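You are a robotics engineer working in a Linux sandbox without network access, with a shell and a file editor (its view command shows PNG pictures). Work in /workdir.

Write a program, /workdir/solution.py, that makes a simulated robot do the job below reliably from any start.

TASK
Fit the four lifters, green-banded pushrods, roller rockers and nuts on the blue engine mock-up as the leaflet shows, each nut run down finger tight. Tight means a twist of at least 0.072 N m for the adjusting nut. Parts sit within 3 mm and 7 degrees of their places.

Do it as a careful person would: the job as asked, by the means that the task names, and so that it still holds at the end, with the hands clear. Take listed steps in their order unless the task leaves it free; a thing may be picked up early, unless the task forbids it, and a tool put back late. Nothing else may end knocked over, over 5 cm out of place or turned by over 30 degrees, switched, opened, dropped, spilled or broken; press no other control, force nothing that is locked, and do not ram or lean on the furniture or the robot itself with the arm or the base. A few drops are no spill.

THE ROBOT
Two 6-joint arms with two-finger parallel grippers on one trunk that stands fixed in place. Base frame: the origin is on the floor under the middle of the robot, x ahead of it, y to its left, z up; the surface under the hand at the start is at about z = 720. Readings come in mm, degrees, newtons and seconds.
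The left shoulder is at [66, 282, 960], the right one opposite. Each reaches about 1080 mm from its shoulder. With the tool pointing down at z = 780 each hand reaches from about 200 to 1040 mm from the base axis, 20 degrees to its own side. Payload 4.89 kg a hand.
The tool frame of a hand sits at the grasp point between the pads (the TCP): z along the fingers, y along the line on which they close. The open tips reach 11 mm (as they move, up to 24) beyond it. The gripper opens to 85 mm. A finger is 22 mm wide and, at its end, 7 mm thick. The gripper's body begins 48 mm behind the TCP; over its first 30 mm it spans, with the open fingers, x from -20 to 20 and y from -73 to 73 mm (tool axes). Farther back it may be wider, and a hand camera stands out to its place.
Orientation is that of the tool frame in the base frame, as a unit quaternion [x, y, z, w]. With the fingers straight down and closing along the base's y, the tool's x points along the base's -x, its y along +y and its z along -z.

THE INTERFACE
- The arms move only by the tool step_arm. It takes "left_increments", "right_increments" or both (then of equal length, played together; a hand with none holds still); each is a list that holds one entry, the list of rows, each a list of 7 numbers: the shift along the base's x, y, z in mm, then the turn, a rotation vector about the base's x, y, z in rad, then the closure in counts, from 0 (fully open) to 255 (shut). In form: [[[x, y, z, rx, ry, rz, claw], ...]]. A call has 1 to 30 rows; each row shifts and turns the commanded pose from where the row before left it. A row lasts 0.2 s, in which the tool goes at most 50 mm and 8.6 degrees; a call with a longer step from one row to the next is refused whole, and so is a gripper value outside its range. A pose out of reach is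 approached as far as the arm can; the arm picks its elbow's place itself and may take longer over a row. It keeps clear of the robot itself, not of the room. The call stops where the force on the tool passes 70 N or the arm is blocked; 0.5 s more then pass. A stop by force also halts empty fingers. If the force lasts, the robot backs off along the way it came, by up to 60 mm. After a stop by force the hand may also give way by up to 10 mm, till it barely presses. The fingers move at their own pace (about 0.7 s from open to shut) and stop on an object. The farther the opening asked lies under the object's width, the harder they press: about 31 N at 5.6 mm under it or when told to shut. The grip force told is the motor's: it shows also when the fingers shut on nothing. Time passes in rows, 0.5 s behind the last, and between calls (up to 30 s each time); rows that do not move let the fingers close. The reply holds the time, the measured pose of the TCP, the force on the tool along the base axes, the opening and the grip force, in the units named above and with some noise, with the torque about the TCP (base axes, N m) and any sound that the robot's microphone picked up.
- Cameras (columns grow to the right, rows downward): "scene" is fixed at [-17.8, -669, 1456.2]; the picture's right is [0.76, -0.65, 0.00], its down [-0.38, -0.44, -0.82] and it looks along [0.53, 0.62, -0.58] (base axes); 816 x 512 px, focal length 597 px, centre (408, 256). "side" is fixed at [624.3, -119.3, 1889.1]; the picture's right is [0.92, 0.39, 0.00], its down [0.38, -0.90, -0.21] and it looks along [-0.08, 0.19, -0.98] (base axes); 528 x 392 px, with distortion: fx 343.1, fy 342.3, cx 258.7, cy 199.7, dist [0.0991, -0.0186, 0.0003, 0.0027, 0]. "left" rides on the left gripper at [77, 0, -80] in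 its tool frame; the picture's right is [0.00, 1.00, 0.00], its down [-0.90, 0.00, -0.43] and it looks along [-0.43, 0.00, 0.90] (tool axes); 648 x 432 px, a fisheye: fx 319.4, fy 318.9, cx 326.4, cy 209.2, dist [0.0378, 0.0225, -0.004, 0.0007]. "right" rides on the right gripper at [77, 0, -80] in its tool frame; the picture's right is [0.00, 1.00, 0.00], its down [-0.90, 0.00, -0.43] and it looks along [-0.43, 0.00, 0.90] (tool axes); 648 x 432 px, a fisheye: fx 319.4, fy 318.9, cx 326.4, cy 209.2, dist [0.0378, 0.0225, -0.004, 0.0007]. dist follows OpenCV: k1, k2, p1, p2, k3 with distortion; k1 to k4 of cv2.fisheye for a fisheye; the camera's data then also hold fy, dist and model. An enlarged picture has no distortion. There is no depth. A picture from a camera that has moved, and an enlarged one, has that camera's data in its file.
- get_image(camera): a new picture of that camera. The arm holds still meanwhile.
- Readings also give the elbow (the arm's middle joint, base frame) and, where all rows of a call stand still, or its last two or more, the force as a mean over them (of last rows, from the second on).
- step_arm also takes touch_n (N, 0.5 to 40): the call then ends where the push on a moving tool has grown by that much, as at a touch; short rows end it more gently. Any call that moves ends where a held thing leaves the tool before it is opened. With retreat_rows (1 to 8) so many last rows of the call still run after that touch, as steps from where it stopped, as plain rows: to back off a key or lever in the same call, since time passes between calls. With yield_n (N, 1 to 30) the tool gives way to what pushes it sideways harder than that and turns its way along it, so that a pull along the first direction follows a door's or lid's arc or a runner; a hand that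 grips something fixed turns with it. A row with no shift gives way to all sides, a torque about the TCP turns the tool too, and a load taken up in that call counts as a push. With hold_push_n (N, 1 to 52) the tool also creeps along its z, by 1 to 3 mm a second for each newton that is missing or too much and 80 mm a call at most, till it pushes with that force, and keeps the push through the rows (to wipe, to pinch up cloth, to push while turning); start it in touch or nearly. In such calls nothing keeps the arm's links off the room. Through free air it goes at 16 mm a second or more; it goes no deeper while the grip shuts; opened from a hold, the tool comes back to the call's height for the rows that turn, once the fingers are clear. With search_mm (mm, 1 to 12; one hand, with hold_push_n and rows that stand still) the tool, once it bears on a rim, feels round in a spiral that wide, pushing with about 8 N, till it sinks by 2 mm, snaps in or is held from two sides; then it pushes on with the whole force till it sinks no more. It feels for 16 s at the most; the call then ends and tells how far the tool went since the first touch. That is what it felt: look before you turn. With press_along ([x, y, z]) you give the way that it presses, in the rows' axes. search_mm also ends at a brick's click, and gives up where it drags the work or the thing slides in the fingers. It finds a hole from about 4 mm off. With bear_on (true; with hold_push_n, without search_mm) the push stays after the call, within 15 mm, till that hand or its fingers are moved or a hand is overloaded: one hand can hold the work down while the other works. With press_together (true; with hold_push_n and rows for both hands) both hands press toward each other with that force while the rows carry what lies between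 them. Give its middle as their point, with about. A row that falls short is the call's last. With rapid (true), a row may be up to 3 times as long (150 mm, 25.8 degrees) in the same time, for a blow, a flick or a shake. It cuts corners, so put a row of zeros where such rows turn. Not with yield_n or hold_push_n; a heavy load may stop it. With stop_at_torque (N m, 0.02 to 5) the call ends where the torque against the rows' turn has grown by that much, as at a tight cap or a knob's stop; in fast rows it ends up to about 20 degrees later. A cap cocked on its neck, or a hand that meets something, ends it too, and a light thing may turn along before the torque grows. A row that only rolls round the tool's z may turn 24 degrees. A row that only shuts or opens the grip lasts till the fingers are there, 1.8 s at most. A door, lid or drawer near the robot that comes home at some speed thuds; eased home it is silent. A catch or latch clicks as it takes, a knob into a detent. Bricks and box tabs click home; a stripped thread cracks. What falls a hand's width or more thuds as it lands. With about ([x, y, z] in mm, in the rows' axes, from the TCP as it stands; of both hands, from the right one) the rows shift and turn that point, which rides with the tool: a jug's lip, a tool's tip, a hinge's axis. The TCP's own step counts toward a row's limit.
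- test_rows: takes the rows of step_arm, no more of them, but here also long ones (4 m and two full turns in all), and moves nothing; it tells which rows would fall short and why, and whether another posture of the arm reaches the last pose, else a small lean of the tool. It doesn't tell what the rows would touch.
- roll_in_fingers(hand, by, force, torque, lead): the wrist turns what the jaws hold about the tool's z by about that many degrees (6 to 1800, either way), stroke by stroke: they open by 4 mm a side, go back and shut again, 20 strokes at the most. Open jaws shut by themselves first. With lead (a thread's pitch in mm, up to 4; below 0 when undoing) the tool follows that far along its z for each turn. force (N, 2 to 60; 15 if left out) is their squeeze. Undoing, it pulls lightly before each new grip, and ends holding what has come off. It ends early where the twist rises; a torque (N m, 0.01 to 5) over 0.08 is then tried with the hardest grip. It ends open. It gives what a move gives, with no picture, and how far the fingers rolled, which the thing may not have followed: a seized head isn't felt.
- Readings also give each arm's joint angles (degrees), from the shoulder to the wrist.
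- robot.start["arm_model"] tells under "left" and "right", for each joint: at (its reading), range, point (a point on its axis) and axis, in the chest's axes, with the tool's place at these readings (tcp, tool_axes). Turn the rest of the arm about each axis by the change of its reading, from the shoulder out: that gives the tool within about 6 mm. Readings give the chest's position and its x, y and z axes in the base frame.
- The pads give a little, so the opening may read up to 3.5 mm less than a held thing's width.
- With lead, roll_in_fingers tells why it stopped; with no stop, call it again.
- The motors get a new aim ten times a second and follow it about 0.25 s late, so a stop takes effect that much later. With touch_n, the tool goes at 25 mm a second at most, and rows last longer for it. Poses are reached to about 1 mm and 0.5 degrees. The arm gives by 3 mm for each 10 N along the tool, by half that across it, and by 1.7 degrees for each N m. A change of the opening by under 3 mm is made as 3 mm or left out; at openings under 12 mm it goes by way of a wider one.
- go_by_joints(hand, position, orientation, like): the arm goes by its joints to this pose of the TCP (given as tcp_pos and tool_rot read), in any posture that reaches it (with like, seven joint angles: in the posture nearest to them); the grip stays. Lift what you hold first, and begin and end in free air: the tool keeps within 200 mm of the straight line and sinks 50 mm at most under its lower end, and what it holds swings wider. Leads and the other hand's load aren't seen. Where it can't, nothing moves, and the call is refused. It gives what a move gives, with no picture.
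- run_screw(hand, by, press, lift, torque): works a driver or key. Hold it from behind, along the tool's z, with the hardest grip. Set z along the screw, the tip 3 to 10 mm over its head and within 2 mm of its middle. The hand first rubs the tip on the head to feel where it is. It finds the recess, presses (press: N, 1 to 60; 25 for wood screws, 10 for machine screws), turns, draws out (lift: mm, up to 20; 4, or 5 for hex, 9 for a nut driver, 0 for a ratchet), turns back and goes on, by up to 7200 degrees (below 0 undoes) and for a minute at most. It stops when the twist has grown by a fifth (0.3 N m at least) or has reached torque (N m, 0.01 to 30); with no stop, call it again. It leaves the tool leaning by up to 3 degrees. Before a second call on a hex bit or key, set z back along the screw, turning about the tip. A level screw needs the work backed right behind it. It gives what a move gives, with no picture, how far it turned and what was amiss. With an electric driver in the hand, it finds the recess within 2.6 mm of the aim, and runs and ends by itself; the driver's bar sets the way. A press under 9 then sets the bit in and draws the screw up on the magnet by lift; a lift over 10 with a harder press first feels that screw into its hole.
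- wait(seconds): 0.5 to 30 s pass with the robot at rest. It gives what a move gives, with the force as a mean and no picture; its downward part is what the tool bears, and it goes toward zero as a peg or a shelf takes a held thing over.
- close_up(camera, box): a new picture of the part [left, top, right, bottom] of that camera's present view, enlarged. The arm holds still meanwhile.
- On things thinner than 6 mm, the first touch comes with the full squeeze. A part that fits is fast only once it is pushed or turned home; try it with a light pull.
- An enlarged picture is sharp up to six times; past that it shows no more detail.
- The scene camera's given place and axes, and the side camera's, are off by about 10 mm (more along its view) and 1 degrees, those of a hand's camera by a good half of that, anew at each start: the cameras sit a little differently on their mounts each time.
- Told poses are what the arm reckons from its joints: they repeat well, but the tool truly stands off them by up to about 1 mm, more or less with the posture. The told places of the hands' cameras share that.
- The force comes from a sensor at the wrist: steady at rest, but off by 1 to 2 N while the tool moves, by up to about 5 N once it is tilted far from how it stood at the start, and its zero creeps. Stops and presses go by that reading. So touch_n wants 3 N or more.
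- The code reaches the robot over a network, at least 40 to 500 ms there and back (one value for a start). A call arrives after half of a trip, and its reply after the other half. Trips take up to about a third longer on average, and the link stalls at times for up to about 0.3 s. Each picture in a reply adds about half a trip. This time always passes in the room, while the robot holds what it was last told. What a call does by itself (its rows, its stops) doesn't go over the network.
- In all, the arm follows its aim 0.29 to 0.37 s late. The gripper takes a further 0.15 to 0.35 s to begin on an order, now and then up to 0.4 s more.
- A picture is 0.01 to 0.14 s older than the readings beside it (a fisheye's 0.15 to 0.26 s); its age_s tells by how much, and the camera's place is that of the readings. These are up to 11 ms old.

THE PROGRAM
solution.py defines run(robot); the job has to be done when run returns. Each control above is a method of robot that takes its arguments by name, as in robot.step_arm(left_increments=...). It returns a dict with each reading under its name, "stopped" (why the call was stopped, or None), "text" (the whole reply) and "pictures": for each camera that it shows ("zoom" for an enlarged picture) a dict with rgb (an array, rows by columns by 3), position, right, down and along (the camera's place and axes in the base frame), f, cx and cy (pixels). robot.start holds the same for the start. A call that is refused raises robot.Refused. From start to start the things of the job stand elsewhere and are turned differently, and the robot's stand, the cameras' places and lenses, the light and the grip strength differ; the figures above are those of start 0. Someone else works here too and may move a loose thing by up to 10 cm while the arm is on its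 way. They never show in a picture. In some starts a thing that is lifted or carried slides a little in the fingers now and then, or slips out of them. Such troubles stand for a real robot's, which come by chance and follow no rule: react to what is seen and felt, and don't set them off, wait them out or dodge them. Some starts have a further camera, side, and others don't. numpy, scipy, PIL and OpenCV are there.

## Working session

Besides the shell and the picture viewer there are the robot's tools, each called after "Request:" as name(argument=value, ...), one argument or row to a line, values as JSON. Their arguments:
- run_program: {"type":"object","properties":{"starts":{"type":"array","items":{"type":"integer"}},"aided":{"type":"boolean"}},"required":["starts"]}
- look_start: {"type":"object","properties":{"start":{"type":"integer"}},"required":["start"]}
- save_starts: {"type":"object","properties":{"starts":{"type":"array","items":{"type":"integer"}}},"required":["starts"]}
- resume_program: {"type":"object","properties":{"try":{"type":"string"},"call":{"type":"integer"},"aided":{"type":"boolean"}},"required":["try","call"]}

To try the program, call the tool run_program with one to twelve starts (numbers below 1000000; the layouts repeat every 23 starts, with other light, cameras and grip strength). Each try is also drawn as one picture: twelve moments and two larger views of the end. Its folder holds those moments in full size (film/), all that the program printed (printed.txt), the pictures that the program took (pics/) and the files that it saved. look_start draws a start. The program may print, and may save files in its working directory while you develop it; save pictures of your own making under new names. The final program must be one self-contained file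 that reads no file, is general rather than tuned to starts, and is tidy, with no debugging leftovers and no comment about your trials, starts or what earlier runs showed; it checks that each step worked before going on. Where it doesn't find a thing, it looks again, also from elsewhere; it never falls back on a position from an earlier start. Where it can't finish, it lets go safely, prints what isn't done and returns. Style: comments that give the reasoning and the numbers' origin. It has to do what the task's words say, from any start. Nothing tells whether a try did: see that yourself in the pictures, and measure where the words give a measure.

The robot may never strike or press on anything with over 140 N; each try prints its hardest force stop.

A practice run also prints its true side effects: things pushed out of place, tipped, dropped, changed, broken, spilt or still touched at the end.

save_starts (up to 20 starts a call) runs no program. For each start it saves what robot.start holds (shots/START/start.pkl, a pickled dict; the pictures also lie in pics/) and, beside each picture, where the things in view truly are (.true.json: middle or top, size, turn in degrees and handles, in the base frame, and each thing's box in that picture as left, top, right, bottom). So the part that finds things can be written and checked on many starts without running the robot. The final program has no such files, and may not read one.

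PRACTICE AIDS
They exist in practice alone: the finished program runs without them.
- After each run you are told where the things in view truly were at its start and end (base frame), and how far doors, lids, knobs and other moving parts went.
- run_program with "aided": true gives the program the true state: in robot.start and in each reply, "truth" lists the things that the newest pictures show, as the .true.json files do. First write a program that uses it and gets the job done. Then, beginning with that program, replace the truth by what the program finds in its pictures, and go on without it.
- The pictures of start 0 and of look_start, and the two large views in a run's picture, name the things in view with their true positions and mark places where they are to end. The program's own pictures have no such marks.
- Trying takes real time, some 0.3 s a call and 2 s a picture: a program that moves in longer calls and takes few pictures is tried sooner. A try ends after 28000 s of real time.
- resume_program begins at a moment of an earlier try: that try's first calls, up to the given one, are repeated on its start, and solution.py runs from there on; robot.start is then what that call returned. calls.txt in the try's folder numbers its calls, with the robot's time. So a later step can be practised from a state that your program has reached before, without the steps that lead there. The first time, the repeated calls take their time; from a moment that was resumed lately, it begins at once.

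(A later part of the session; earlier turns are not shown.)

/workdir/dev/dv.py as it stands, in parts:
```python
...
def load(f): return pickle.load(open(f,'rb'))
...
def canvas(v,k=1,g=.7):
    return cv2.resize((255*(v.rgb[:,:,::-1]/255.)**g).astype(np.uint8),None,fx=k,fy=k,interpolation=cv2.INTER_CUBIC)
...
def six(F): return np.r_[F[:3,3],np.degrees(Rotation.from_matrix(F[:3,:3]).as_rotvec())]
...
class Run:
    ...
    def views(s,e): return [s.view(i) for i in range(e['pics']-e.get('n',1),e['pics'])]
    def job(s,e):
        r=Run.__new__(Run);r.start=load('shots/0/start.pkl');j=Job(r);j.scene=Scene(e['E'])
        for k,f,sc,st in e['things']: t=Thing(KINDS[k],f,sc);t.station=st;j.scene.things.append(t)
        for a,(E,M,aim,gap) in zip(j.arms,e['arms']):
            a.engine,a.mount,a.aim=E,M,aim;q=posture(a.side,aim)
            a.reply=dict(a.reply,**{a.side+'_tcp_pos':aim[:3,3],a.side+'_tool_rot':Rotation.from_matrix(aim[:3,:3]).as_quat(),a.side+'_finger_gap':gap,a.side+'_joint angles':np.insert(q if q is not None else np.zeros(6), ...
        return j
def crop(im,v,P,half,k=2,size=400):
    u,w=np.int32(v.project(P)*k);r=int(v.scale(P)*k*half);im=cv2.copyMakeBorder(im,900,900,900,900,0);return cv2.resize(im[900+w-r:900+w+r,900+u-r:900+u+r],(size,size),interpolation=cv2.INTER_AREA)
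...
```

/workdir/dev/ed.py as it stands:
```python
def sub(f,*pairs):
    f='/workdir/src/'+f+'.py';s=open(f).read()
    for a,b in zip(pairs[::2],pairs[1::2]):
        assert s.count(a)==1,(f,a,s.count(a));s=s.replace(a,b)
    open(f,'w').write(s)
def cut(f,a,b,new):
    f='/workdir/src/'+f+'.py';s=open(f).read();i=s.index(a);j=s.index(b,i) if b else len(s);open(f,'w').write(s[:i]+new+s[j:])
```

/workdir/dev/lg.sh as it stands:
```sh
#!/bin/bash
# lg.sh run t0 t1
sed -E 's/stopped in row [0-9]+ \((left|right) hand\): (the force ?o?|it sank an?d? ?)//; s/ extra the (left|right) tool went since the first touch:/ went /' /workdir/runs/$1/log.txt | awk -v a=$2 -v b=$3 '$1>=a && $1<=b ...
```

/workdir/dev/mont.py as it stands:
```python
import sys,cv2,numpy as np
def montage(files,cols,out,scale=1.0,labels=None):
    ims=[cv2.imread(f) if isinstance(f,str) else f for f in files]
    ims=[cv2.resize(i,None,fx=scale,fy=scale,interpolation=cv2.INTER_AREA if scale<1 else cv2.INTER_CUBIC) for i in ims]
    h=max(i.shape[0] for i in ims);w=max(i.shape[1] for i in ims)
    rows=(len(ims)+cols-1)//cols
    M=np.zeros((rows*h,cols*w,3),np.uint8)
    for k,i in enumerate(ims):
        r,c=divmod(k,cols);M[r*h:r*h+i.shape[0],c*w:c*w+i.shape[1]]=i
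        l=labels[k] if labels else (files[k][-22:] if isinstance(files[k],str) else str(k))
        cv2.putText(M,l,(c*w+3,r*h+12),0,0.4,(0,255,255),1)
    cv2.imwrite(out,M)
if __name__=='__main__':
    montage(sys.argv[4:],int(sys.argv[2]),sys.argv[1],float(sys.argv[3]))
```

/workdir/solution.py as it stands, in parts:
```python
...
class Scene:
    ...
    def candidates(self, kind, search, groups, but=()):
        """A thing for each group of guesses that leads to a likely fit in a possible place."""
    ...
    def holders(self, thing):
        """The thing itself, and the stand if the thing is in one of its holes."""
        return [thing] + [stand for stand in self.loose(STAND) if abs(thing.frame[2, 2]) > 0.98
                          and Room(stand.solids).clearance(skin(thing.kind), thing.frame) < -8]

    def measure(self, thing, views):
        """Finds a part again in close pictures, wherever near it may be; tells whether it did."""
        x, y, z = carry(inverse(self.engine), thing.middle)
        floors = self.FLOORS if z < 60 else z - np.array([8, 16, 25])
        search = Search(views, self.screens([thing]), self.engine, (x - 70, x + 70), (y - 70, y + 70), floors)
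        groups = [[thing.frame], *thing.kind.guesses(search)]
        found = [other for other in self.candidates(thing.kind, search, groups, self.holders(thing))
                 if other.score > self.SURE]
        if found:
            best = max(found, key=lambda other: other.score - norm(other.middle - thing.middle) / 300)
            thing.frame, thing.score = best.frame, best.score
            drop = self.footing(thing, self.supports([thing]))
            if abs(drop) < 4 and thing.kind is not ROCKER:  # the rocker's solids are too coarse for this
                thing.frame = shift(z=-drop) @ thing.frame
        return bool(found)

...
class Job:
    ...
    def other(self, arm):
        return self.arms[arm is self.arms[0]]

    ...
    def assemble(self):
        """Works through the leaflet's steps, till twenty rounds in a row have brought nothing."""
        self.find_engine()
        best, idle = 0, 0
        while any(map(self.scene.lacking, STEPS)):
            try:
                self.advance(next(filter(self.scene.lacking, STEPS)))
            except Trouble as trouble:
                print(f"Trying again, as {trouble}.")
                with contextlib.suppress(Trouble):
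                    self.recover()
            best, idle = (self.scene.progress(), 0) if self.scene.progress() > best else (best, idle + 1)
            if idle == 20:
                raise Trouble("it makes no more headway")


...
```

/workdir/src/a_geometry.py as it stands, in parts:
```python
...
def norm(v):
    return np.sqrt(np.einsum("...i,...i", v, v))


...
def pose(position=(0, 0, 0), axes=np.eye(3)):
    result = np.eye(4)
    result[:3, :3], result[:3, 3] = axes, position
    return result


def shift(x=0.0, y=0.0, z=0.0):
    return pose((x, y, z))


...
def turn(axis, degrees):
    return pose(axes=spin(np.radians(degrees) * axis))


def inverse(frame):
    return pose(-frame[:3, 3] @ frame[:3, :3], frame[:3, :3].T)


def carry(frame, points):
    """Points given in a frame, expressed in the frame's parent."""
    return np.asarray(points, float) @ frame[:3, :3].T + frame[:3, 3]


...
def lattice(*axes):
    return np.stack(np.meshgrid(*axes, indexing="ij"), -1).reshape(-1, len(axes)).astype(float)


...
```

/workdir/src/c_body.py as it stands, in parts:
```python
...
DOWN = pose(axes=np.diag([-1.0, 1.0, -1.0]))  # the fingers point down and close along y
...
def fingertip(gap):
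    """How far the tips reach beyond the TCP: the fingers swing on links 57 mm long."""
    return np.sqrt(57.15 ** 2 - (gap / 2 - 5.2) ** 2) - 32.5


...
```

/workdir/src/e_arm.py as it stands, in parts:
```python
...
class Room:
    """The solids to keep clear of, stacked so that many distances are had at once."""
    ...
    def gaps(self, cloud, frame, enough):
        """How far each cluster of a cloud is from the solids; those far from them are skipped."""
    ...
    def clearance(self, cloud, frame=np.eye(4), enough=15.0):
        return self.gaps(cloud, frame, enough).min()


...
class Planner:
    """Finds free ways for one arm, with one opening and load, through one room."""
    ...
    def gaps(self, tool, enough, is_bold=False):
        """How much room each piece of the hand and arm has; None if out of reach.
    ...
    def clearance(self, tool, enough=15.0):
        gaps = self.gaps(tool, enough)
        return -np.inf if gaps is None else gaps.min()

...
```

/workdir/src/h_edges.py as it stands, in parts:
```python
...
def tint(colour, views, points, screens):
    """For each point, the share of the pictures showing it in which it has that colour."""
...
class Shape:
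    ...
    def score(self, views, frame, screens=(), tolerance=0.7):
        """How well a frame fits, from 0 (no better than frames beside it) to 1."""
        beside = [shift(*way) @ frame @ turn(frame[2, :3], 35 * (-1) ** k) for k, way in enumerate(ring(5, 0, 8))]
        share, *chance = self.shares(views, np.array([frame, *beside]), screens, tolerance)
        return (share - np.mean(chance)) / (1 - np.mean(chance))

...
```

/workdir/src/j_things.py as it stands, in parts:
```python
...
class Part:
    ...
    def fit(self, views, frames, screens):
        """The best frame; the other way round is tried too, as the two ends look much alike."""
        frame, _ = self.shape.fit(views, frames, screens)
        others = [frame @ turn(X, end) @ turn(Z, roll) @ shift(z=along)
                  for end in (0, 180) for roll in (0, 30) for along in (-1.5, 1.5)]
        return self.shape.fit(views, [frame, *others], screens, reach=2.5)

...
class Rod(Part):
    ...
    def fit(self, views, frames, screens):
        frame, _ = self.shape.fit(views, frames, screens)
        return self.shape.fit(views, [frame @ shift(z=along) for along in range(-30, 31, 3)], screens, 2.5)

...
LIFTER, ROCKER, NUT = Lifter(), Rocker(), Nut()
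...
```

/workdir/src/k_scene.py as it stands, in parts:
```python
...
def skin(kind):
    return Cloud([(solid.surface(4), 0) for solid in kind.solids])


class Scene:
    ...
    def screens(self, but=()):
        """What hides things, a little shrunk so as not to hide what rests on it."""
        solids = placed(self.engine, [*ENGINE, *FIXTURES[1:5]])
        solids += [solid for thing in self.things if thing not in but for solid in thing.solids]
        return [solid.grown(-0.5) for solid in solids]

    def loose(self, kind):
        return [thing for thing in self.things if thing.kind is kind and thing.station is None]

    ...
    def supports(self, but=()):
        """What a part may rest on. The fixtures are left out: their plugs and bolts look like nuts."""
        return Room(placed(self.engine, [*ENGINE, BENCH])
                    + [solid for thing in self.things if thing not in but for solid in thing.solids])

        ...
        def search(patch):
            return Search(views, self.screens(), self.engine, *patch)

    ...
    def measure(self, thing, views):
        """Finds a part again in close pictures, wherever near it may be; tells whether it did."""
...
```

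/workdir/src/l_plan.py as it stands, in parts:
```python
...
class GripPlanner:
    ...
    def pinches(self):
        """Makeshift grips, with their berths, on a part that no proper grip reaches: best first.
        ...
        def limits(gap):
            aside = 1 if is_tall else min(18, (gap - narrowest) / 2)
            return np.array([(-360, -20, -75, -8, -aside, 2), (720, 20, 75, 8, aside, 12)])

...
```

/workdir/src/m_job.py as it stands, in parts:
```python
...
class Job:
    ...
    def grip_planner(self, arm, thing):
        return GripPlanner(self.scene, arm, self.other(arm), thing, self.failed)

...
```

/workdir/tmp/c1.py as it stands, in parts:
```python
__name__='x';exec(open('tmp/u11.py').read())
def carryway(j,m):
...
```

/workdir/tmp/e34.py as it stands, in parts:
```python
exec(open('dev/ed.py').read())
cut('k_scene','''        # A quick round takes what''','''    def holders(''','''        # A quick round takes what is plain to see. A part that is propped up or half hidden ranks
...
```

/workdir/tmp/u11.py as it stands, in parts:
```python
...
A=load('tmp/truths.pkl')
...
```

```bash
cd /workdir && cat > tmp/w3.py <<'EOF'
__name__='x';exec(open('tmp/u11.py').read())
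for n in range(23):
    E,T=A[n]
    print(n,E[:2,3].round(),' '.join(f"{carry(inverse(E),np.array(t['centre'])).round().astype(int).tolist()}{'L' if 45<t['tilt']<135 else 'U' if t['tilt']>135 else ''}".replace(' ','') for t in T if 'lifter' in t['name']))
EOF
python -W ignore tmp/w3.py; cat > tmp/w4.py <<'EOF'
exec(open('dev/dv.py').read())
import re
for d in sorted(glob.glob('runs/0[23]*')):
    if not os.path.exists(d+'/ev.pkl') or not os.path.exists(d+'/log.txt'): continue
    L=open(d+'/log.txt').read().split('\n')
    ks=[k for k,l in enumerate(L) if 'TROUBLE' in l and ('left the tool' in l or 'slipped' in l)]
    if not ks: continue
    try: D=load(d+'/ev.pkl')
    except Exception: continue
    for k in ks:
        p=int(L[k].split()[1][1:]);ch=[l for l in L[:k] if ' choose ' in l][-1].split()
        at=re.search(r' at (\S+)',L[k-1])
        b=[e for e in D['ev'] if e['pics']<=p][-1];a=[e for e in D['ev'] if e['pics']>p and e['tag']=='stock']
        if not a: continue
        a=a[0];mv=[f"{t['name'].split()[-1]} {carry(inverse(a['E']),np.array(t['centre'])).round().astype(int).tolist()} t{t.get('tilt',0):.0f}" for t in a['truth'] if 'centre' in t and ch[4][:3] in t['name'] and not any(u['name']==t['name'] and norm(np.array(u['centre'])-t['centre'])<3 for u in b['truth'] if 'centre' in u)]
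        print(d[5:],ch[4],ch[6],'lean',ch[-2],'slip at',at and at.group(1),'->',mv)
EOF
python -W ignore tmp/w4.py; grep -h in_hand runs/02*/log.txt runs/03*/log.txt | awk '{split($6,a,","); if (a[1]*a[1]+a[3]*a[3]>4 || $7*$7>9) print}' | cut -c1-100 | head -30
```

```text
0 [518.  20.] [-122,192,12]L [-155,334,26] [69,333,26] [-78,290,26]
1 [ 568. -230.] [-108,146,25] [168,158,25] [162,303,25] [187,346,25]
2 [518.  20.] [-139,128,11]L [154,194,25] [145,252,25] [-156,292,25]
3 [568.  70.] [156,186,25] [-144,320,25] [-106,163,25] [-25,338,25]
4 [518.  20.] [-2,347,25] [198,276,25] [-148,270,25] [-141,328,25]
5 [ 568. -130.] [-121,-41,25] [7,166,25] [158,269,25] [-110,138,25]
6 [ 568. -230.] [201,232,25] [161,137,25] [30,158,25] [-144,304,25]
7 [ 668. -130.] [178,201,25] [41,154,31] [6,328,25] [-107,-11,25]
8 [618. -30.] [157,228,25] [-128,276,25] [-114,85,25] [195,302,25]
9 [705.  27.] [92,157,30] [-130,-49,11]L [167,291,25] [203,219,25]
10 [ 568. -230.] [13,154,17]L [152,289,25] [-105,153,25] [174,244,25]
11 [518. 120.] [152,277,25] [-60,161,25] [-142,61,25] [197,81,25]
12 [568. -30.] [-151,151,25] [164,145,25] [180,80,25] [-105,4,25]
13 [ 668. -430.] [-131,113,11]L [-140,319,25] [15,144,33] [85,158,25]
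14 [568.  70.] [-100,167,25] [-124,52,25] [-21,347,25] [-34,168,25]
15 [ 618. -180.] [63,340,25] [22,348,25] [-75,344,25] [160,205,25]
16 [568. -30.] [193,253,25] [-143,131,25] [-95,160,25] [-111,30,25]
17 [ 518. -180.] [-60,166,25] [186,203,25] [-130,46,25] [198,334,25]
18 [568. 170.] [-141,91,25] [161,244,25] [177,199,25] [-124,-3,11]L
19 [518.  20.] [-152,154,25] [-117,12,25] [-71,163,25] [-121,226,25]
20 [ 518. -280.] [-138,145,25] [-127,-30,25] [55,348,25] [160,103,25]
21 [618.  20.] [160,279,25] [151,160,25] [39,343,25] [-119,101,25]
22 [518.  20.] [-155,223,25] [143,164,25] [-135,351,25] [173,259,25]
021_start1 st cost lean 36>55 slip at -30,-95,306 -> ['nut [-1, -76, 287] t0']
026_start26 nut None lean PINCH slip at 11,-170,103 -> ['nut [4, -167, 9] t89']
026_start30 pushrod None lean 53>35 slip at -148,-311,228 -> ['pushrod [-53, -375, 18] t81']
026_start30 nut 34.0 lean 45>45 slip at 103,-234,278 -> ['nut [250, -251, 9] t89']
026_start32 rocker None lean PINCH slip at -89,371,36 -> []
026_start32 rocker None lean PINCH slip at -120,-368,49 -> ['rocker [-133, -373, 19] t164']
026_start32 rocker None lean PINCH slip at -122,-370,49 -> ['rocker [-121, -366, 18] t155']
026_start32 rocker None lean PINCH slip at -118,-368,47 -> ['rocker [-116, -373, 19] t162']
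026_start32 rocker None lean PINCH slip at -120,-370,93 -> ['rocker [-15, -237, -700] t45']
029_start61 lifter 76.0 lean 30>30 slip at -77,353,85 -> []
033_start117 lifter 76.0 lean 30>30 slip at -150,298,105 -> ['lifter [17, 422, -708] t90']
033_start121 lifter -76.0 lean 30>30 slip at 159,145,420 -> ['lifter [142, 180, 12] t90']
033_start237 lifter -34.0 lean 38>38 slip at 179,212,87 -> ['lifter [183, 201, 26] t0']
033_start237 nut 34.0 lean 45>45 slip at -74,-258,66 -> []
033_start238 rocker 76.0 lean 16>30 slip at 154,-359,154 -> ['rocker [61, -422, 18] t155', 'rocker [-25, -424, 20] t45']
033_start238 nut -76.0 lean 46>45 slip at -131,-61,81 -> ['nut [-141, -70, 9] t89']
033_start250 lifter None lean 15>15 slip at 163,108,142 -> ['lifter [269, 74, 11] t90']
1757 p227 in_hand 0.61 slid 4.1,0.0,-3.2 0.4 [err 0.0,-0.3,0.5 tilt 3/4]
1959 p264 in_hand 0.66 slid 4.3,0.4,-1.9 3.6 [err -3.1,0.8,-3.4 tilt 3/0]
1715 p208 in_hand 0.66 slid 4.1,0.0,19.0 1.0 [err 0.4,-0.2,-0.1 tilt 1/1]
2490 p349 in_hand 0.71 slid 2.9,0.0,-2.3 1.7 [err 0.3,-0.0,0.3 tilt 5/4]
1312 p179 in_hand 0.72 slid 2.2,0.2,-2.7 5.5 [err -3.6,0.4,-0.7 tilt 6/0]
2065 p238 in_hand 0.77 slid 3.4,-0.6,10.8 0.4 [err 0.1,-0.4,0.5 tilt 0/0]
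2622 p340 in_hand 0.76 slid 6.9,0.1,27.3 0.3 [err 0.1,-0.3,0.7 tilt 0/0]
498 p62 in_hand 0.69 slid 0.6,-0.4,2.3 1.2 [err -0.1,-0.2,-0.3 tilt 1/0]
1969 p202 in_hand 0.81 slid -2.0,0.2,-2.1 0.8 [err 0.1,-1.0,0.6 tilt 1/1]
1833 p173 in_hand 0.61 slid -2.1,0.0,-0.9 1.3 [err 0.7,0.1,0.4 tilt 1/1]
1812 p292 in_hand 0.73 slid 0.0,-0.0,4.3 2.2 [err 1.0,-0.2,-1.0 tilt 2/2]
2344 p365 in_hand 0.69 slid 2.6,-0.0,14.8 0.3 [err 0.1,0.1,-1.2 tilt 0/1]
1153 p132 in_hand 0.84 slid -0.8,0.3,3.4 2.2 [err -0.9,0.4,-0.5 tilt 3/3]
562 p72 in_hand 0.72 slid 0.9,0.5,2.3 1.1 [err 0.3,0.7,-0.3 tilt 1/1]
2389 p316 in_hand 0.76 slid 4.8,0.4,3.0 0.2 [err 0.9,0.8,-0.3 tilt 0/1]
```

```bash
cd /workdir && sed -n '/^Grip\|^class Part/,$p' src/j_things.py | sed -n 1,175p
```

```text
Grip = namedtuple("Grip", "tool width cost final slack", defaults=[3.5])


def scanned(search, edges, yaws, count):
    return scan(search.views, search.engine, search.xs, search.ys, edges, yaws, search.screens,
                count * search.breadth)


class Board:
    """A wooden board that stands loose beside the engine, somewhere within a span of y."""

    def __init__(self, name, ys, width, top, marks, fittings=()):
        self.name, self.ys, self.middle = name, ys, top * Z
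        self.solids = [box((-130, 130), (-width / 2, width / 2), (-30, top)), *fittings]
        edges = np.vstack([rectangle((-130, 130), (-width / 2, width / 2), top, 12), *marks])
        self.shape, self.figure = Shape(edges), edges[edges[:, 2] == top]

    def locate(self, views, engine, screens):
        frames = scan(views, engine, (-240, 300), self.ys, self.figure, np.arange(-45, 46, 1.5), screens, 6)
        return self.shape.fit(views, frames, screens, free=(1, 1, 0, 0, 0, 1))


# In the boards' own frames: the stand's six holes, and the pegs as (x, y, radius, top).
ROD_HOLES = lattice([35, 100], [-48, 0, 48], [0])
PEGS = ([(-95, y, 4, 19) for y in (-54, -18, 18, 54)]
        + [(x, y, radius, top) for x in (-5, 85) for y in (-35, 35) for radius, top in ((5, 32), (8, 20))])
STAND = Board("pushrod stand", (110, 470), 140, 30,
              [rim(12, 30, 12, at=at) for at in lattice([-100, -45], [-28, 28])])
PEG_BOARD = Board("peg board", (-470, -110), 150, 10,
                  [rim(radius, top, 8, at=(x, y)) for x, y, radius, top in PEGS],
                  [post(x, y, radius, (10, top)) for x, y, radius, top in PEGS])
PUMP_TRAY = Board("pump tray", (-640, -330), 150, 18,
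                  [rim(8, 20, 8, at=(107, y)) for y in (-55, -18, 18, 55)],
                  [box((-107, -93), (-52, 52), (18, 47)), *[post(-35, y, 21, (18, 59)) for y in (-37, 37)],
                   box((30, 50), (-50, 50), (18, 32)), box((97, 116), (-64, 64), (18, 31))])


def round_grip(width, height, tilt, overlap, deepest):
    """A tool pose on a round part, tilted from its axis; a positive tilt has the camera on top.

    The pads, 22 mm wide, reach beyond the axis by the overlap, so that they bear on the part
    around the given height and still clear what it lies on.
    """
    sin, cos = np.sin(np.radians(tilt)) + 1e-9, np.cos(np.radians(tilt)) + 1e-9
    inset = min(11, overlap / abs(2 * cos))
    depth = min(deepest, (overlap - inset * abs(cos)) / abs(sin))
    aside = (inset - 11) * np.sign(sin * cos)
    return shift(z=height) @ turn(Y, tilt) @ DOWN @ shift(aside, 0, depth - fingertip(width))


def lying(search, half, z, count):
    """Guesses for a round part on its side: either way round, level or propped up at one end."""
    outline = rectangle((-half[0], half[0]), (-half[1], half[1]), z, 4)
    for frame in scanned(search, outline, np.arange(0, 180, 6), count):
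        yield [frame @ shift(z=z + lift) @ turn(Y, end + slope) for end in (90, -90)
               for slope, lift in ((0, 0), (15, 3), (-15, 3), (30, 6), (-30, 6))]


class Part:
    """A kind of part to be fitted; the defaults are those of the round ones.

    `seat` is its frame when fitted at y = 0 of the engine. `way` lists its frames there from where
    it is let go out to free air, and at `entry` mm above the second of these it can first touch.
    `rests` are the ways to set it down, and `turns` the turns that leave it unchanged. `guesses`
    yields a group of rough frames for each place where the pictures suggest such a part.
    """

    middle = np.zeros(3)
    turns = [turn(Z, degrees) for degrees in range(0, 360, 15)]
    is_steady = True  # whether it may be lifted off at a slant
    field = 150  # how wide a close picture of it is
    run = 0  # how far it is screwed down from its seat
    extra_bite = 0  # how much farther the fingers go than its grips say

    def fit(self, views, frames, screens):
        """The best frame; the other way round is tried too, as the two ends look much alike."""
        frame, _ = self.shape.fit(views, frames, screens)
        others = [frame @ turn(X, end) @ turn(Z, roll) @ shift(z=along)
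                  for end in (0, 180) for roll in (0, 30) for along in (-1.5, 1.5)]
        return self.shape.fit(views, [frame, *others], screens, reach=2.5)

    def is_tinted(self, views, frame, screens):
        """Whether the colours allow it: steel is neither golden nor banded."""
        axis = carry(frame, lattice([0], [0], np.arange(-16, 17, 4)))
        return all(tint(colour, views, axis, screens).mean() < 0.4 for colour in (golden, green, red))


class Lifter(Part):
    """Its z axis points out of the cup."""

    name, solids = "lifter", [post(0, 0, 11, (-25, 25))]
    shape = Shape(rim(8.9, 25, 24), rim(10.8, 25, 24, Z, True), rim(10.8, -25, 16, -Z, True),
                  flanks(11, (2, 24), 6), flanks(11, (-24, -9), 4),
                  rim(10.9, -8.3, 14, 0 * Z, True), rim(10.9, 1.4, 10, 0 * Z, True))
    seat = shift(BORE_X, 0, 71)
    way, entry = [shift(BORE_X, 0, z) for z in (75, 75, 95, 116)], 29
    rests = [shift(z=25), shift(z=11) @ turn(Y, 90)]
    # The head overhangs the bores, so the hand has to lean away from it by 30 degrees or more.
    grips = [Grip(round_grip(22, height, tilt, overlap, 5 if abs(tilt) < 50 else 8), 22,
                  abs(abs(tilt) - 40) / 40 + 8 / overlap, height > 0 and 30 <= abs(tilt) <= 90)
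             for tilt in (0, 15, -15, 30, -30, 38, -38, *range(45, 316, 15)) for height in (17, 0, -15)
             for overlap in (20, 9, 6.5) for tilt in [(tilt + 180) % 360 - 180]]

    def guesses(self, search):
        for floor in search.floors:
            end = np.vstack([rim(radius, floor + 50, 16) for radius in (8.9, 10.8)])
            for frame in scanned(search, end, [0], 6):
                yield [frame @ shift(z=floor + 50) @ turn(axis, lean) @ shift(z=-25)
                       for axis, lean in ((X, 0), (X, 15), (X, -15), (Y, 15), (Y, -15))]
            yield from lying(search, (25, 11.3), floor + 11, 6)


class Rod(Part):
    """A pushrod, alike at both ends. Its foot's ball rests 1 mm under the rim of the lifter's cup."""

    is_steady, field = False, 230
    extra_bite = 1.5  # right down to the bench, where one lies: its middle is only 4 mm up
    seat, *way = [shift(BORE_X, 0, 95 + lift) @ turn(Y, lean) @ shift(z=80.5)
                  for lift, lean in ((0, 11), (0, 9.5), (0, 0), (22, 0))]
    entry, rests = 8, [shift(z=4) @ turn(Y, 90)]
    # A rod that lies flat is gripped with the whole edge of the pads, or it would swivel.
    grips = [Grip(round_grip(8, 74, tilt, 22, 10), 8, abs(tilt) / 15, True) for tilt in range(-45, 46, 15)]
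    grips += [Grip(round_grip(8, height, side * tilt, 2.6, 10), 8, 5 + (90 - tilt) / 10 - height / 30, True)
              for height in (60, 25, 0) for side in (1, -1) for tilt in (90, 80, 70, 55)]

    def __init__(self, name, length, colour):
        self.name, self.half, self.colour = name, length / 2, colour
        self.turns = Part.turns + [way @ turn(X, 180) for way in Part.turns]
        self.solids = [post(0, 0, 4, (-self.half, self.half))]
        self.shape = Shape(flanks(4, (7 - self.half, self.half - 7), 22),
                           *[rim(4, end * 36, 8, 0 * Z, True) for end in (1, -1)],
                           *[dome(4, end * (self.half - 4)) for end in (1, -1)])

    def fit(self, views, frames, screens):
        frame, _ = self.shape.fit(views, frames, screens)
        return self.shape.fit(views, [frame @ shift(z=along) for along in range(-30, 31, 3)], screens, 2.5)

    def is_tinted(self, views, frame, screens):
        band = carry(frame, lattice([0], [0], np.arange(-28, 29, 4)))
        return np.percentile(tint(self.colour, views, band, screens), 70) > 0.5

    def in_stand(self, hole):
        """Guesses for a rod in a hole of the stand: it stands 4 mm up, and leans by 2 degrees."""
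        return [hole @ shift(z=18) @ pose(axes=spin(lean)) @ shift(z=self.half - 14) for lean in ring(0.03, 0, 6)]

    def guesses(self, search):
        """Wherever two pictures show a band: each puts it on a plane, and the planes cross in it."""
        bands = []
        for view in search.views:
            mask = self.colour(cv2.GaussianBlur(np.float32(view.rgb), (0, 0), 1.5))
            _, labels, stats, _ = cv2.connectedComponentsWithStats(np.uint8(mask))
            for label in np.flatnonzero(stats[1:, cv2.CC_STAT_AREA] > 150) + 1:
                sights = view.sights(np.argwhere(labels == label)[:, ::-1]) @ view.frame[:3, :3].T
                bands.append((view.eye, unit(sights.mean(0)), np.linalg.eigh(sights.T @ sights)[1][:, 0]))
        for (eye, sight, plane), (eye2, sight2, plane2) in itertools.combinations(bands, 2):
            if angle(sight, sight2) > 8 and norm(np.cross(plane, plane2)) > 0.12:
                far, far2 = np.linalg.lstsq(np.column_stack([sight, -sight2]), eye2 - eye, rcond=None)[0]
                middle = eye + far * sight
                if far > 100 and norm(eye2 + far2 * sight2 - middle) < 12 and -15 < middle[2] - BENCH_Z < 300:
                    along = unit(np.cross(plane, plane2))
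                    middle = np.linalg.solve([plane, plane2, along], [plane @ eye, plane2 @ eye2, along @ middle])
                    yield [aimed(middle, along, plane)]


class Rocker(Part):
    """Its frame lies in the pivot, with z along the stud's hole and x toward the roller."""

    name, middle, turns = "rocker", np.array([2.3, 0, 7.3]), [np.eye(4)]
    solids = [Solid(turn(X, 90), (15.7, 15.7, 12), True),
              Solid(shift(31, 0, 19.3) @ turn(X, 90), (7.2, 7.2, 9.3), True),
              box((10, 30), (-10, 10), (11, 29)), box((-34, -12), (-9, 9), (1, 9)),
              box((-26, 24), (-12, 12), (8, 23)).moved(turn(Y, -21))]
    shape = Shape(prism([(-34, 8.5, 6.7), (-33.8, 8.5, 2.8), (-20.6, 10.4, -2.5), (-14.4, 12.3, -7),
                         (-9.6, 12.4, -12.8), (-3, 12.4, -15.8), (3, 12.4, -15.8), (9.6, 12.4, -12.8),
                         (14.4, 12.4, -7), (15.9, 12.4, 0), (16.5, 11.6, 7.3), (21, 9.4, 11),
```

```bash
cd /workdir && cat > tmp/w5.py <<'EOF'
exec(open('dev/dv.py').read())
R=Run('033_start250');e=[e for e in R.ev if e['tag']=='measure' and e['pics']==113][0];j=R.job(e);sc=j.scene
t=sc.loose(LIFTER)[0];print(carry(inverse(sc.engine),t.middle),(inverse(sc.engine)@t.frame)[:3,2])
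src=open('src/l_plan.py').read()
for lim in ("-20, -75, -8, -aside, 2), (720, 20, 75, 8,","-20, -75, -15, -aside, 2), (720, 20, 75, 15,","-35, -80, -15, -aside, 2), (720, 35, 80, 15,"):
    exec(src.replace("-20, -75, -8, -aside, 2), (720, 20, 75, 8,",lim))
    for a in j.arms:
      for k in range(2):
        p=j.grip_planner(a,t);t0=time.time();P=p.pinches()
        print(lim[:14],a.side,[(round(x[1].cost,1),x[0].width,(inverse(sc.engine)@x[1].frames[0]@x[0].tool)[:3,2].round(2)) for x in P[:3]],round(time.time()-t0))
EOF
OMP_NUM_THREADS=1 python -W ignore tmp/w5.py; cat src/c_body.py
```

```text
[270.44  75.19  10.92] [ 0.24 -0.97  0.03]
-20, -75, -8,  left [] 2
-20, -75, -8,  left [] 2
-20, -75, -8,  right [] 3
-20, -75, -8,  right [] 3
-20, -75, -15, left [] 2
-20, -75, -15, left [] 2
-20, -75, -15, right [] 3
-20, -75, -15, right [] 3
-35, -80, -15, left [] 2
-35, -80, -15, left [] 2
-35, -80, -15, right [] 3
-35, -80, -15, right [] 3


# ------------------------------------------------------------------------- the robot's own shape

# The left arm as robot.start["arm_model"] gives it; the right arm is its mirror image.
ARM_BASE = np.array([60.0, 420.0, 960.0])
UPPER_ARM, FOREARM, WRIST_OFFSET, WRIST_LINK, HAND_LENGTH = 425.0, 392.0, 134.0, 100.0, 242.0
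# The joints' ranges less a reserve. The elbow keeps off the stretched posture and off 158
# degrees, where the links meet; the fifth joint keeps off the wrist's singular postures.
JOINT_LOW = np.array([-160, -88, 14, -55, 22, -173])
JOINT_HIGH = np.array([160, 105, 154, 262, 158, 173])
DOWN = pose(axes=np.diag([-1.0, 1.0, -1.0]))  # the fingers point down and close along y
HAND_CAMERA = aimed((77, 0, -80), (-0.43, 0, 0.903), Y)  # in the tool frame, as the description has it
TRUNK = [box((-100, 205), (-560, 560), (0, 800))]  # the robot's own stand, with room to spare


def mirrored(side, frame):
    flip = np.diag([1, 1 if side == "left" else -1, 1, 1])
    return flip @ frame @ flip


def posture(side, tool, reserve=0.0):
    """The six joint angles for a tool pose, with the elbow up; None where it is out of reach."""
    tool = mirrored(side, tool)
    wrist = tool[:3, 3] - HAND_LENGTH * tool[:3, 2] - ARM_BASE
    radius = np.hypot(wrist[0], wrist[1])
    if radius < WRIST_OFFSET + 25:  # this near its axis, the first joint would have to whip round
        return None
    slew = np.arctan2(wrist[1], wrist[0]) + np.arcsin(WRIST_OFFSET / radius)
    axes = spin(-slew * Z) @ tool[:3, :3] @ DOWN[:3, :3]
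    pitch, roll = np.arctan2(axes[0, 2], axes[2, 2]), np.arctan2(axes[1, 0], axes[1, 1])
    out = np.sqrt(radius ** 2 - WRIST_OFFSET ** 2) - WRIST_LINK * np.cos(pitch)
    up = wrist[2] + WRIST_LINK * np.sin(pitch)
    bend = (out ** 2 + up ** 2 - UPPER_ARM ** 2 - FOREARM ** 2) / (2 * UPPER_ARM * FOREARM)
    elbow = np.arccos(np.clip(bend, -1, 1))
    shoulder = np.arctan2(out, up) - np.arctan2(FOREARM * np.sin(elbow), UPPER_ARM + FOREARM * bend)
    angles = np.degrees([-slew, shoulder, elbow, shoulder + elbow - pitch,
                         np.arccos(np.clip(axes[1, 2], -1, 1)), roll])
    return angles if np.all((angles > JOINT_LOW + reserve) & (angles < JOINT_HIGH - reserve)) else None


def link_frames(side, angles):
    """The frames of the shoulder, the elbow, the first two wrist joints and the tool."""
    shoulder = pose(ARM_BASE) @ turn(Z, -angles[0]) @ turn(Y, angles[1])
    elbow = shoulder @ shift(z=UPPER_ARM) @ turn(Y, angles[2])
    first = elbow @ shift(z=FOREARM) @ turn(Y, -angles[3])
    second = first @ shift(WRIST_LINK, -WRIST_OFFSET) @ turn(X, angles[4] - 90)
    tool = second @ turn(Z, angles[5]) @ DOWN @ shift(z=HAND_LENGTH)
    return [mirrored(side, frame) for frame in (shoulder, elbow, first, second, tool)]


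def links(side, angles):
    """The arm as capsules: (one end, other end, radius)."""
    shoulder, elbow, first, second, _ = link_frames(side, angles)
    inward = -1 if side == "left" else 1
    spans = [(shoulder, (0, 138, 0), (0, 138, UPPER_ARM), 62),
             (elbow, (0, 138, 0), (0, 0, 0), 62),
             (elbow, (0, 7, 0), (0, 7, FOREARM), 59),
             (first, (0, -10, 0), (0, WRIST_OFFSET, 0), 50),
             (first, (-15, WRIST_OFFSET, 0), (WRIST_LINK, WRIST_OFFSET, 0), 45),
             (second, (0, 0, 20), (0, 0, -30), 40)]
    return [(*carry(frame, np.array([a, b]) * (1, inward, 1)), radius)
            for frame, a, b, radius in spans]


def fingertip(gap):
    """How far the tips reach beyond the TCP: the fingers swing on links 57 mm long."""
    return np.sqrt(57.15 ** 2 - (gap / 2 - 5.2) ** 2) - 32.5


def bar(a, b, half_width, half_thickness, across=X):
    a, b = np.asarray(a, float), np.asarray(b, float)
    return Solid(aimed((a + b) / 2, b - a, across), (half_width, half_thickness, norm(b - a) / 2))


def hand_solids(gap):
    """The gripper at an opening, in the tool frame; the first four solids are the fingers' ends.

    Each finger is a pad on a four-bar linkage. Behind them come the body, the wrist, a plug, and
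    the camera on its bracket.
    """
    tip, pad = fingertip(gap), gap / 2
    crank = 0.58 - np.arcsin((pad - 5.2) / 57.15)
    inner, outer = np.array([0, pad + 7.5, tip - 44.5]), np.array([0, pad + 25.5, tip - 51])
    knuckle = np.array([0, 30.6 + 31.7 * np.cos(crank), -83.5 + 31.7 * np.sin(crank)])
    finger = [box((-11, 11), (pad, pad + 7), (tip - 38, tip)),
              box((-8, 8), (pad + 6, pad + 12.5), (tip - 40, tip - 7)),
              bar(inner, outer, 13.5, 6.5), bar((0, 13.2, -77.5), inner + 5 * Z, 19.5, 6),
              bar(outer, knuckle, 13.5, 7), bar((0, 30.6, -83.5), knuckle, 6, 9),
              *[Solid(pose(pin) @ turn(Y, 90), (7, 7, 13.5), True) for pin in (outer, knuckle)]]
    return [solid.moved(turn(Z, side)) for solid in finger for side in (0, 180)] + [
        box((-19.5, 19.5), (-24, 24), (-66, -48)), box((-19.5, 19.5), (-40, 40), (-104, -66)),
        post(0, 0, 41, (-150, -104)), post(0, 0, 41, (-200, -150)),
        box((-53, -30), (-18, 18), (-121, -85)), bar((36, 0, -123), (72, 0, -104), 8, 6, Y),
        box((-16, 16), (-5, 18), (-31, -8)).moved(HAND_CAMERA)]
```

```bash
cd /workdir && cat > tmp/w6.py <<'EOF'
exec(open('dev/dv.py').read())
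from scipy.optimize import differential_evolution
R=Run('033_start250');e=[e for e in R.ev if e['tag']=='measure' and e['pics']==113][0];j=R.job(e);sc=j.scene
t=sc.loose(LIFTER)[0]
for a in j.arms:
  p=j.grip_planner(a,t);room=Room(p.solids+t.solids)
  def tool_at(x):
    yaw, slant, tilt, across, aside, depth = x[:6]
    return pose(t.middle) @ turn(Z, yaw) @ turn(X, slant) @ turn(Y, tilt) @ DOWN@ shift(across, aside, depth - fingertip(25))
  for gap in (32,58):
   for S,AC in ((20,8),(35,14)):
    P=Planner(a.side,room,gap)
    def f(x):
        g=P.gaps(tool_at(x),8,True)
        return 999 if g is None else -g.min()+0.02*np.maximum(4-g,0).sum()
    r=differential_evolution(f,[(0,360),(-S,S),(-80,80),(-AC,AC),(-5,5),(0,12)],popsize=20,maxiter=120,tol=0,polish=False,seed=1,strategy='rand1bin',recombination=.9,mutation=(.4,.8))
    g=P.gaps(tool_at(r.x),8,True)
    print(a.side,gap,S,round(g.min(),1),r.x.round(),(inverse(sc.engine)@tool_at(r.x))[:3,2],np.flatnonzero(g<g.min()+2),flush=True)
EOF
OMP_NUM_THREADS=1 python -W ignore tmp/w6.py
```

```text
left 32 20 -7.4 [282.  14. -11.   6.  -3.   1.] [ 0.27 -0.13 -0.95] [18 19]
left 32 35 -6.2 [130.  -8.  14. -14.  -2.   1.] [ 0.26 -0.1  -0.96] [18 19 25]
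left 58 20 -6.9 [186.  10.  15.  -8.  -5.   1.] [ 0.27 -0.14 -0.95] [18 19 22]
left 58 35 -6.3 [174.   7.  17. -11.  -5.   0.] [ 0.28 -0.14 -0.95] [18 19 25]
right 32 20 -15.9 [ 82. -14.  24.  -2.   4.   0.] [ 0.16 -0.44 -0.89] [19 24]
right 32 35 -14.5 [ 24. -27.   4.  14.   2.   2.] [ 0.12 -0.44 -0.89] [19 25]
right 58 20 -15.0 [110.   0.  27.  -7.   5.   0.] [ 0.15 -0.42 -0.89] [19 24 25]
right 58 35 -14.0 [252. -25.  63.  11.   1.   8.] [ 0.09  0.9  -0.42] [26 27]
```

```bash
cd /workdir && cat > tmp/e1.py <<'EOF'
exec(open('dev/ed.py').read())
sub('k_scene','''        found = [other for other in self.candidates(thing.kind, search, groups, self.holders(thing))
                 if other.score > self.SURE]
''','''        fellows = [other.middle for other in self.things if other.kind is thing.kind and other is not thing]
        found = [other for other in self.candidates(thing.kind, search, groups, self.holders(thing))
                 if other.score > self.SURE and all(norm(other.middle - fellow) > 6 for fellow in fellows)]
''')
sub('m_job','''            if idle == 20:
''','''            self.is_stale |= idle % 6 == 5  # what seems to be in the way may not be there at all
            if idle == 20:
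''')
EOF
python tmp/e1.py && cat src/*.py > solution.py && awk 'length>120' solution.py | wc -l && OMP_NUM_THREADS=1 timeout 550 python -W ignore dev/smoke.py 0 0.05 3 | tail -8
```

```text
0
Trying again, as the rocker has slipped out of the fingers.
Trying again, as the rocker has slid too far in the fingers.
Trying again, as the right hand stopped in a narrow place: the force on the tool changed.
Trying again, as the right hand stopped in a narrow place: the force on the tool changed.
Trying again, as the right hand stopped in a narrow place: the force on the tool changed.
Trying again, as the right hand stopped in a narrow place: the force on the tool changed.
All sixteen parts are fitted, and the nuts are tight.
smoke done 140
```

```bash
cd /workdir && dev/lg.sh 033_start238 540 760 200; echo; dev/lg.sh 033_start238 1791 2900 170 | grep -v "took\|in_hand\|stop \|went"; echo; dev/lg.sh 033_start237 760 1100 170 | grep -v "took\|in_hand\|stop \|went"
```

```text
562 p72 in_hand 0.72 slid 0.9,0.5,2.3 1.1 [err 0.3,0.7,-0.3 tilt 1/1]
576 p72  stop r 4  short 0.3,-0.0,24.4 at -62,-33,133 F 1,2,-2
611 p75 seat lifter -34.0 3 0.0 0.72 0.6,-0.1,0.9,-0.6,-1.5,30.0
651 p78 measure lifter False 3 0.75 157,227,26 [err 0.4,-2.3,-0.3 tilt 1/0]
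651 p78 TROUBLE no lifter is where one was seen
689 p81 seat lifter -34.0 3 0.0 0.73 1.0,-0.4,0.6,-1.3,-2.0,-0.0

1791 p216  extra heard:thud
1791 p216 TROUBLE the right arm stopped on its way: stopped in row 7 (right hand): the held thing left the tool; the commanded pose is now the measured one
1886 p247 stock 20 pus73 peg52 pum63 red89 red80 roc68 roc68 nut77 nut75 nut71 nut68 roc53
1994 p275 stock 20 pus76 peg49(-11,-267,10) pum60 red87 red82 roc70 nut78 nut75 nut75 nut67 roc70 roc54
2038 p278 measure rocker True 3 0.82 61,-421,18 [err -0.4,0.6,-0.3 tilt 155/155]
2038 p279 choose right rocker st None cost 13.7 w 26 gaps 39 39 grip 11,0,-19,47,-0,-174 lean 5>5 508cpu
2086 p281 set down rocker 143,-385,18
2108 p286 measure rocker True 5 0.86 143,-387,17 [err -0.1,-0.9,-1.0 tilt 155/155]
2108 p287 choose right rocker st None cost 11.6 w 26 gaps 39 39 grip 17,0,-5,110,-0,-143 lean 50>50 518cpu
2158 p289 set down rocker 145,-383,35
2183 p294 measure rocker True 5 0.88 102,-362,21 [err -1.4,0.1,-0.8 tilt 26/26]
2183 p295 choose right rocker st 76.0 cost 10.2 w 26 gaps 39 39 grip -11,0,19,0,150,0 lean 4>30 522cpu
2258 p301 seat rocker 76.0 3 0.0 0.54 1.1,0.4,0.4,-0.0,-0.5,0.1
2274 p304 measure rocker True 3 0.91 -39,-172,20 [err -0.7,-0.0,-1.1 tilt 73/72]
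2274 p305 choose right rocker st None cost 10.2 w 73.7 gaps 85 85 grip 1,-8,19,-95,-106,-58 lean 22>50 531cpu
2325 p307 set down rocker 144,-380,23
2338 p310 measure rocker True 3 0.90 158,-380,19 [err -0.2,-0.2,-1.1 tilt 45/45]
2338 p311 choose right rocker st -34.0 cost 9.7 w 26 gaps 39 39 grip -16,0,9,0,120,0 lean 15>60 536cpu
2424 p319 seat rocker -34.0 3 0.0 0.59 0.3,0.1,0.5,0.0,-0.0,-0.0
2442 p322 measure rocker True 3 0.76 -25,-424,19 [err -0.6,-0.0,-1.2 tilt 45/45]
2442 p323 choose right rocker st None cost 17.7 w 66 gaps 72 79 grip -8,2,21,-88,112,-48 lean 9>9 PINCH 548cpu
2490 p325 set down rocker 133,-379,34
2502 p328 measure rocker True 3 0.89 131,-379,19 [err -1.2,-0.2,-1.7 tilt 45/45]
2502 p329 choose right rocker st 34.0 cost 11.6 w 26 gaps 39 31 grip -11,0,19,-174,0,-47 lean 15>30 552cpu
2578 p335 seat rocker 34.0 3 0.0 0.48 0.6,-0.4,-0.2,-0.0,1.6,-0.6
2578 p335 TROUBLE no more rockers are to be seen
2589 p338 seat rocker 34.0 3 0.0 0.52 0.7,0.1,-0.1,-0.0,-1.7,-1.0
2673 p366 stock 21 pus75 peg52 pum64 red83 red75 roc70 nut76 nut72 nut69 nut66
2717 p369 measure rocker True 3 0.94 -49,-378,14 [err -0.2,-0.7,-0.4 tilt 90/90]
2717 p370 choose right rocker st None cost 11.3 w 73.7 gaps 85 85 grip 1,8,19,95,-106,58 lean 40>50 592cpu
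2724 p372 TROUBLE a peg board is no longer where it was seen
2744 p375 seat rocker 34.0 3 0.0 0.46 0.5,-0.1,0.0,-0.0,-1.4,-0.8
2823 p403 stock 21 pus69 peg54 pum72 red78 red72 roc70 nut77 nut69 nut67 nut67
2871 p408 measure rocker True 5 0.91 -49,-378,14 [err 0.0,-0.7,-0.7 tilt 90/90]
2871 p409 choose right rocker st None cost 11.5 w 73.7 gaps 85 85 grip 1,8,19,99,89,-33 lean 40>50 627cpu

817 p112 seat lifter -34.0 3 0.0 0.83 0.3,-0.4,0.4,-0.8,-0.5,15.0
844 p115 measure lifter True 3 0.88 42,154,31 [err -0.1,0.8,-0.7 tilt 16/16]
844 p116 choose left None 299cpu
915 p121 measure lifter True 5 0.87 41,154,31 [err -1.0,0.7,-1.0 tilt 16/16]
915 p122 choose right None 327cpu
990 p127 measure lifter True 5 0.90 42,154,31 [err 0.2,0.8,-1.1 tilt 16/16]
1011 p131 measure pushrod True 3 0.92 23,190,89 [err -0.8,0.1,-0.8 tilt 2/2]
1011 p132 choose left pushrod st None cost 15.7 w 8 gaps 21 21 grip -24,0,61,0,110,0 lean 68>20 356cpu
1067 p134 set down pushrod -70,369,5
```

```bash
cd /workdir && cat > tmp/w7.py <<'EOF'
exec(open('dev/dv.py').read())
R=Run('033_start238');e=R.at('measure',78);j=R.job(e);sc=j.scene;V=R.views(e)
t=min(sc.loose(LIFTER),key=lambda t:norm(carry(inverse(sc.engine),t.middle)-(157,227,26)))
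S=sc.screens([t]);f,_=LIFTER.fit(V,[t.frame],S);print(six(inverse(sc.engine)@f),LIFTER.shape.score(V,f,S,1.0),[LIFTER.shape.score([v],f,S,1.0) for v in V])
axis = carry(f, lattice([0], [0], np.arange(-16, 17, 4)))
print([tint(c,V,axis,S).mean() for c in (golden,green,red)],sc.supports([t]).clearance(skin(LIFTER),f))
print(sc.measure(t,V))
cv2.imwrite('tmp/w7.png',np.hstack([crop(canvas(v,2),v,t.middle,55,2,330) for v in V]))
EOF
python -W ignore tmp/w7.py; grep -n "def golden" -A32 src/*.py | cut -d- -f3- | head -60
```

```text
[156.43 227.55  25.42   1.31   1.84  29.98] 0.7764814835643801 [np.float64(0.7977572323167507), np.float64(0.7368296057938425), np.float64(0.7960705038676449)]
[np.float64(0.0008057731420102746), np.float64(0.0), np.float64(0.0)] -6.767885528019903
False
src/h_edges.py:11:def golden(rgb):
    """From 0 to 1. Gold has next to no blue in it, while wood has over half as much as green."""
    r, g, b = np.moveaxis(rgb, -1, 0)
    return np.clip((0.52 - (b + 2) / (g + 1)) / 0.3, 0, 1) * (r > 0.8 * g)


def green(rgb):
    r, g, b = np.moveaxis(rgb, -1, 0)
    return (g > 1.1 * r + 3) & (g > 1.2 * b + 3)


def red(rgb):
    r, g, b = np.moveaxis(rgb, -1, 0)
    return (r > 2.2 * g + 5) & (r > 2.2 * b + 5)


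def gilding(rgb):
    """How golden each pixel is, and how much it glares: gold turns white where it mirrors a lamp."""
    rgb = cv2.GaussianBlur(np.float32(rgb), (0, 0), 1)
    return np.dstack([golden(rgb), np.clip((rgb[..., 1] - 170) / 120, 0, 1)])


def tint(colour, views, points, screens):
    """For each point, the share of the pictures showing it in which it has that colour."""
    total, looks = np.zeros(len(points)), np.full(len(points), 0.3)
    for view in views:
        seen = view.shows(points, screens)
        total[seen] += colour(view.colours(points[seen]))
        looks[seen] += 1
    return total / looks


class Edges:
```

View /workdir/tmp/w7.png

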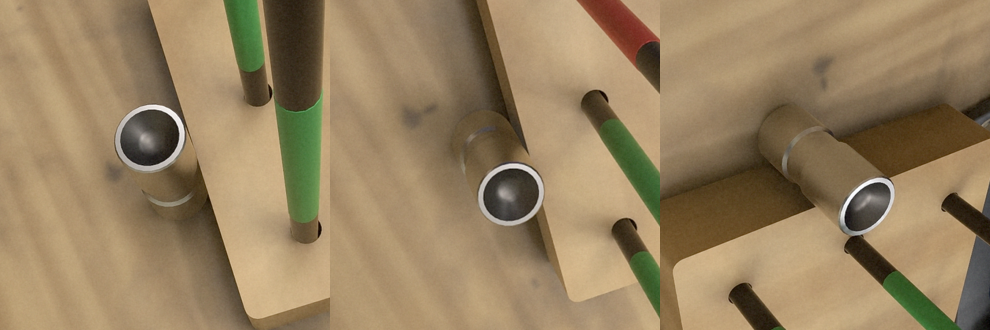

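```bash
cd /workdir && cat > tmp/w8.py <<'EOF'
exec(open('dev/dv.py').read())
R=Run('033_start238')
for e in R.ev:
    if e['tag']=='stock':
        print(e['pics'],[(k[:9],six(inverse(e['E'])@f)[[0,1,5]].round(1).tolist(),round(s,2)) for k,f,s,st in e['things'] if 'stand' in k or 'board' in k],[(t['name'],carry(inverse(e['E']),np.array(t['centre'])).round(1).tolist()) for t in e['truth'] if 'green' in t['name']][:1])
e=R.at('measure',78);j=R.job(e);sc=j.scene
t=min(sc.loose(LIFTER),key=lambda t:norm(carry(inverse(sc.engine),t.middle)-(157,227,26)))
for o in sc.things:
    c=Room(o.solids).clearance(skin(LIFTER),t.frame)
    if c<10: print(o.kind.name,c,carry(inverse(sc.engine),o.middle),o.score)
EOF
python -W ignore tmp/w8.py; dev/lg.sh 033_start238 0 540 200 | grep -v "took\|in_hand\|went"
```

```text
43 [('pushrod s', [21.2, 239.1, -10.2], np.float64(0.74)), ('peg board', [-10.7, -266.2, -2.3], np.float64(0.58))] [('green-banded pushrod', [66.0, 282.9, 90.2])]
109 [('pushrod s', [21.3, 239.2, -10.2], np.float64(0.76)), ('peg board', [-10.7, -266.3, -2.3], np.float64(0.56))] [('green-banded pushrod', [66.0, 282.9, 90.2])]
204 [('pushrod s', [21.3, 239.2, -10.2], np.float64(0.74)), ('peg board', [-10.9, -266.3, -2.2], np.float64(0.53))] [('green-banded pushrod', [-37.8, -75.1, 175.2])]
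247 [('pushrod s', [21.2, 239.1, -10.2], np.float64(0.73)), ('peg board', [-10.7, -266.4, -2.3], np.float64(0.52))] [('green-banded pushrod', [-37.8, -75.1, 175.2])]
275 [('pushrod s', [21.4, 239.2, -10.2], np.float64(0.76)), ('peg board', [-10.8, -266.5, -2.2], np.float64(0.49))] [('green-banded pushrod', [-37.8, -75.1, 175.2])]
366 [('pushrod s', [21.3, 239.3, -10.2], np.float64(0.75)), ('peg board', [-10.7, -265.8, -2.0], np.float64(0.52))] [('green-banded pushrod', [-37.8, -75.1, 175.2])]
403 [('pushrod s', [21.3, 239.2, -10.2], np.float64(0.69)), ('peg board', [-10.4, -265.9, -2.0], np.float64(0.54))] [('green-banded pushrod', [-37.8, -75.1, 175.2])]
503 [('pushrod s', [21.2, 239.3, -10.2], np.float64(0.73)), ('peg board', [-10.6, -265.7, -2.0], np.float64(0.54))] [('green-banded pushrod', [-37.8, -75.1, 175.2])]
pushrod stand -4.743393037685806 [ 21.2 239.1  30. ] 0.7399987769278944
lifter -4.973799150320701e-14 [157.46 226.63  25.94] 0.7517428978514721
71 p12 engine 618.04,-31.58,719.16,0.00,0.00,-0.14 617.59,-30.16,718.39,0.00,0.00,0.09
184 p43 stock 21 pus74 peg58 pum68 red89 pus89 pus89 pus79 pus78 red76 roc74 roc73 roc66 roc63 lif81 lif81 nut80 nut76 nut75 lif75 nut75 lif65
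247 p46 measure lifter True 3 0.86 -114,84,25 [err 0.1,-1.5,-1.3 tilt 0/0]
247 p47 choose left lifter st 76.0 cost 6.5 w 22 gaps 35 35 grip -10,0,34,0,150,0 lean 30>30 97cpu
331 p53 seat lifter 76.0 3 0.0 0.81 0.9,0.4,0.6,-0.0,-0.9,0.0
364 p56 measure lifter True 3 0.82 196,302,25 [err 1.0,-0.9,-1.1 tilt 0/0]
364 p57 choose left lifter st 34.0 cost 6.9 w 22 gaps 35 35 grip -10,0,34,0,150,0 lean 30>30 129cpu
449 p63 seat lifter 34.0 3 0.0 0.81 0.4,0.5,0.5,0.2,-1.0,0.0
500 p66 measure lifter True 3 0.86 -128,276,25 [err -0.3,-0.6,-1.1 tilt 0/0]
500 p67 choose right lifter st -34.0 cost 6.6 w 22 gaps 35 35 grip -10,0,34,0,150,0 lean 30>30 154cpu
```

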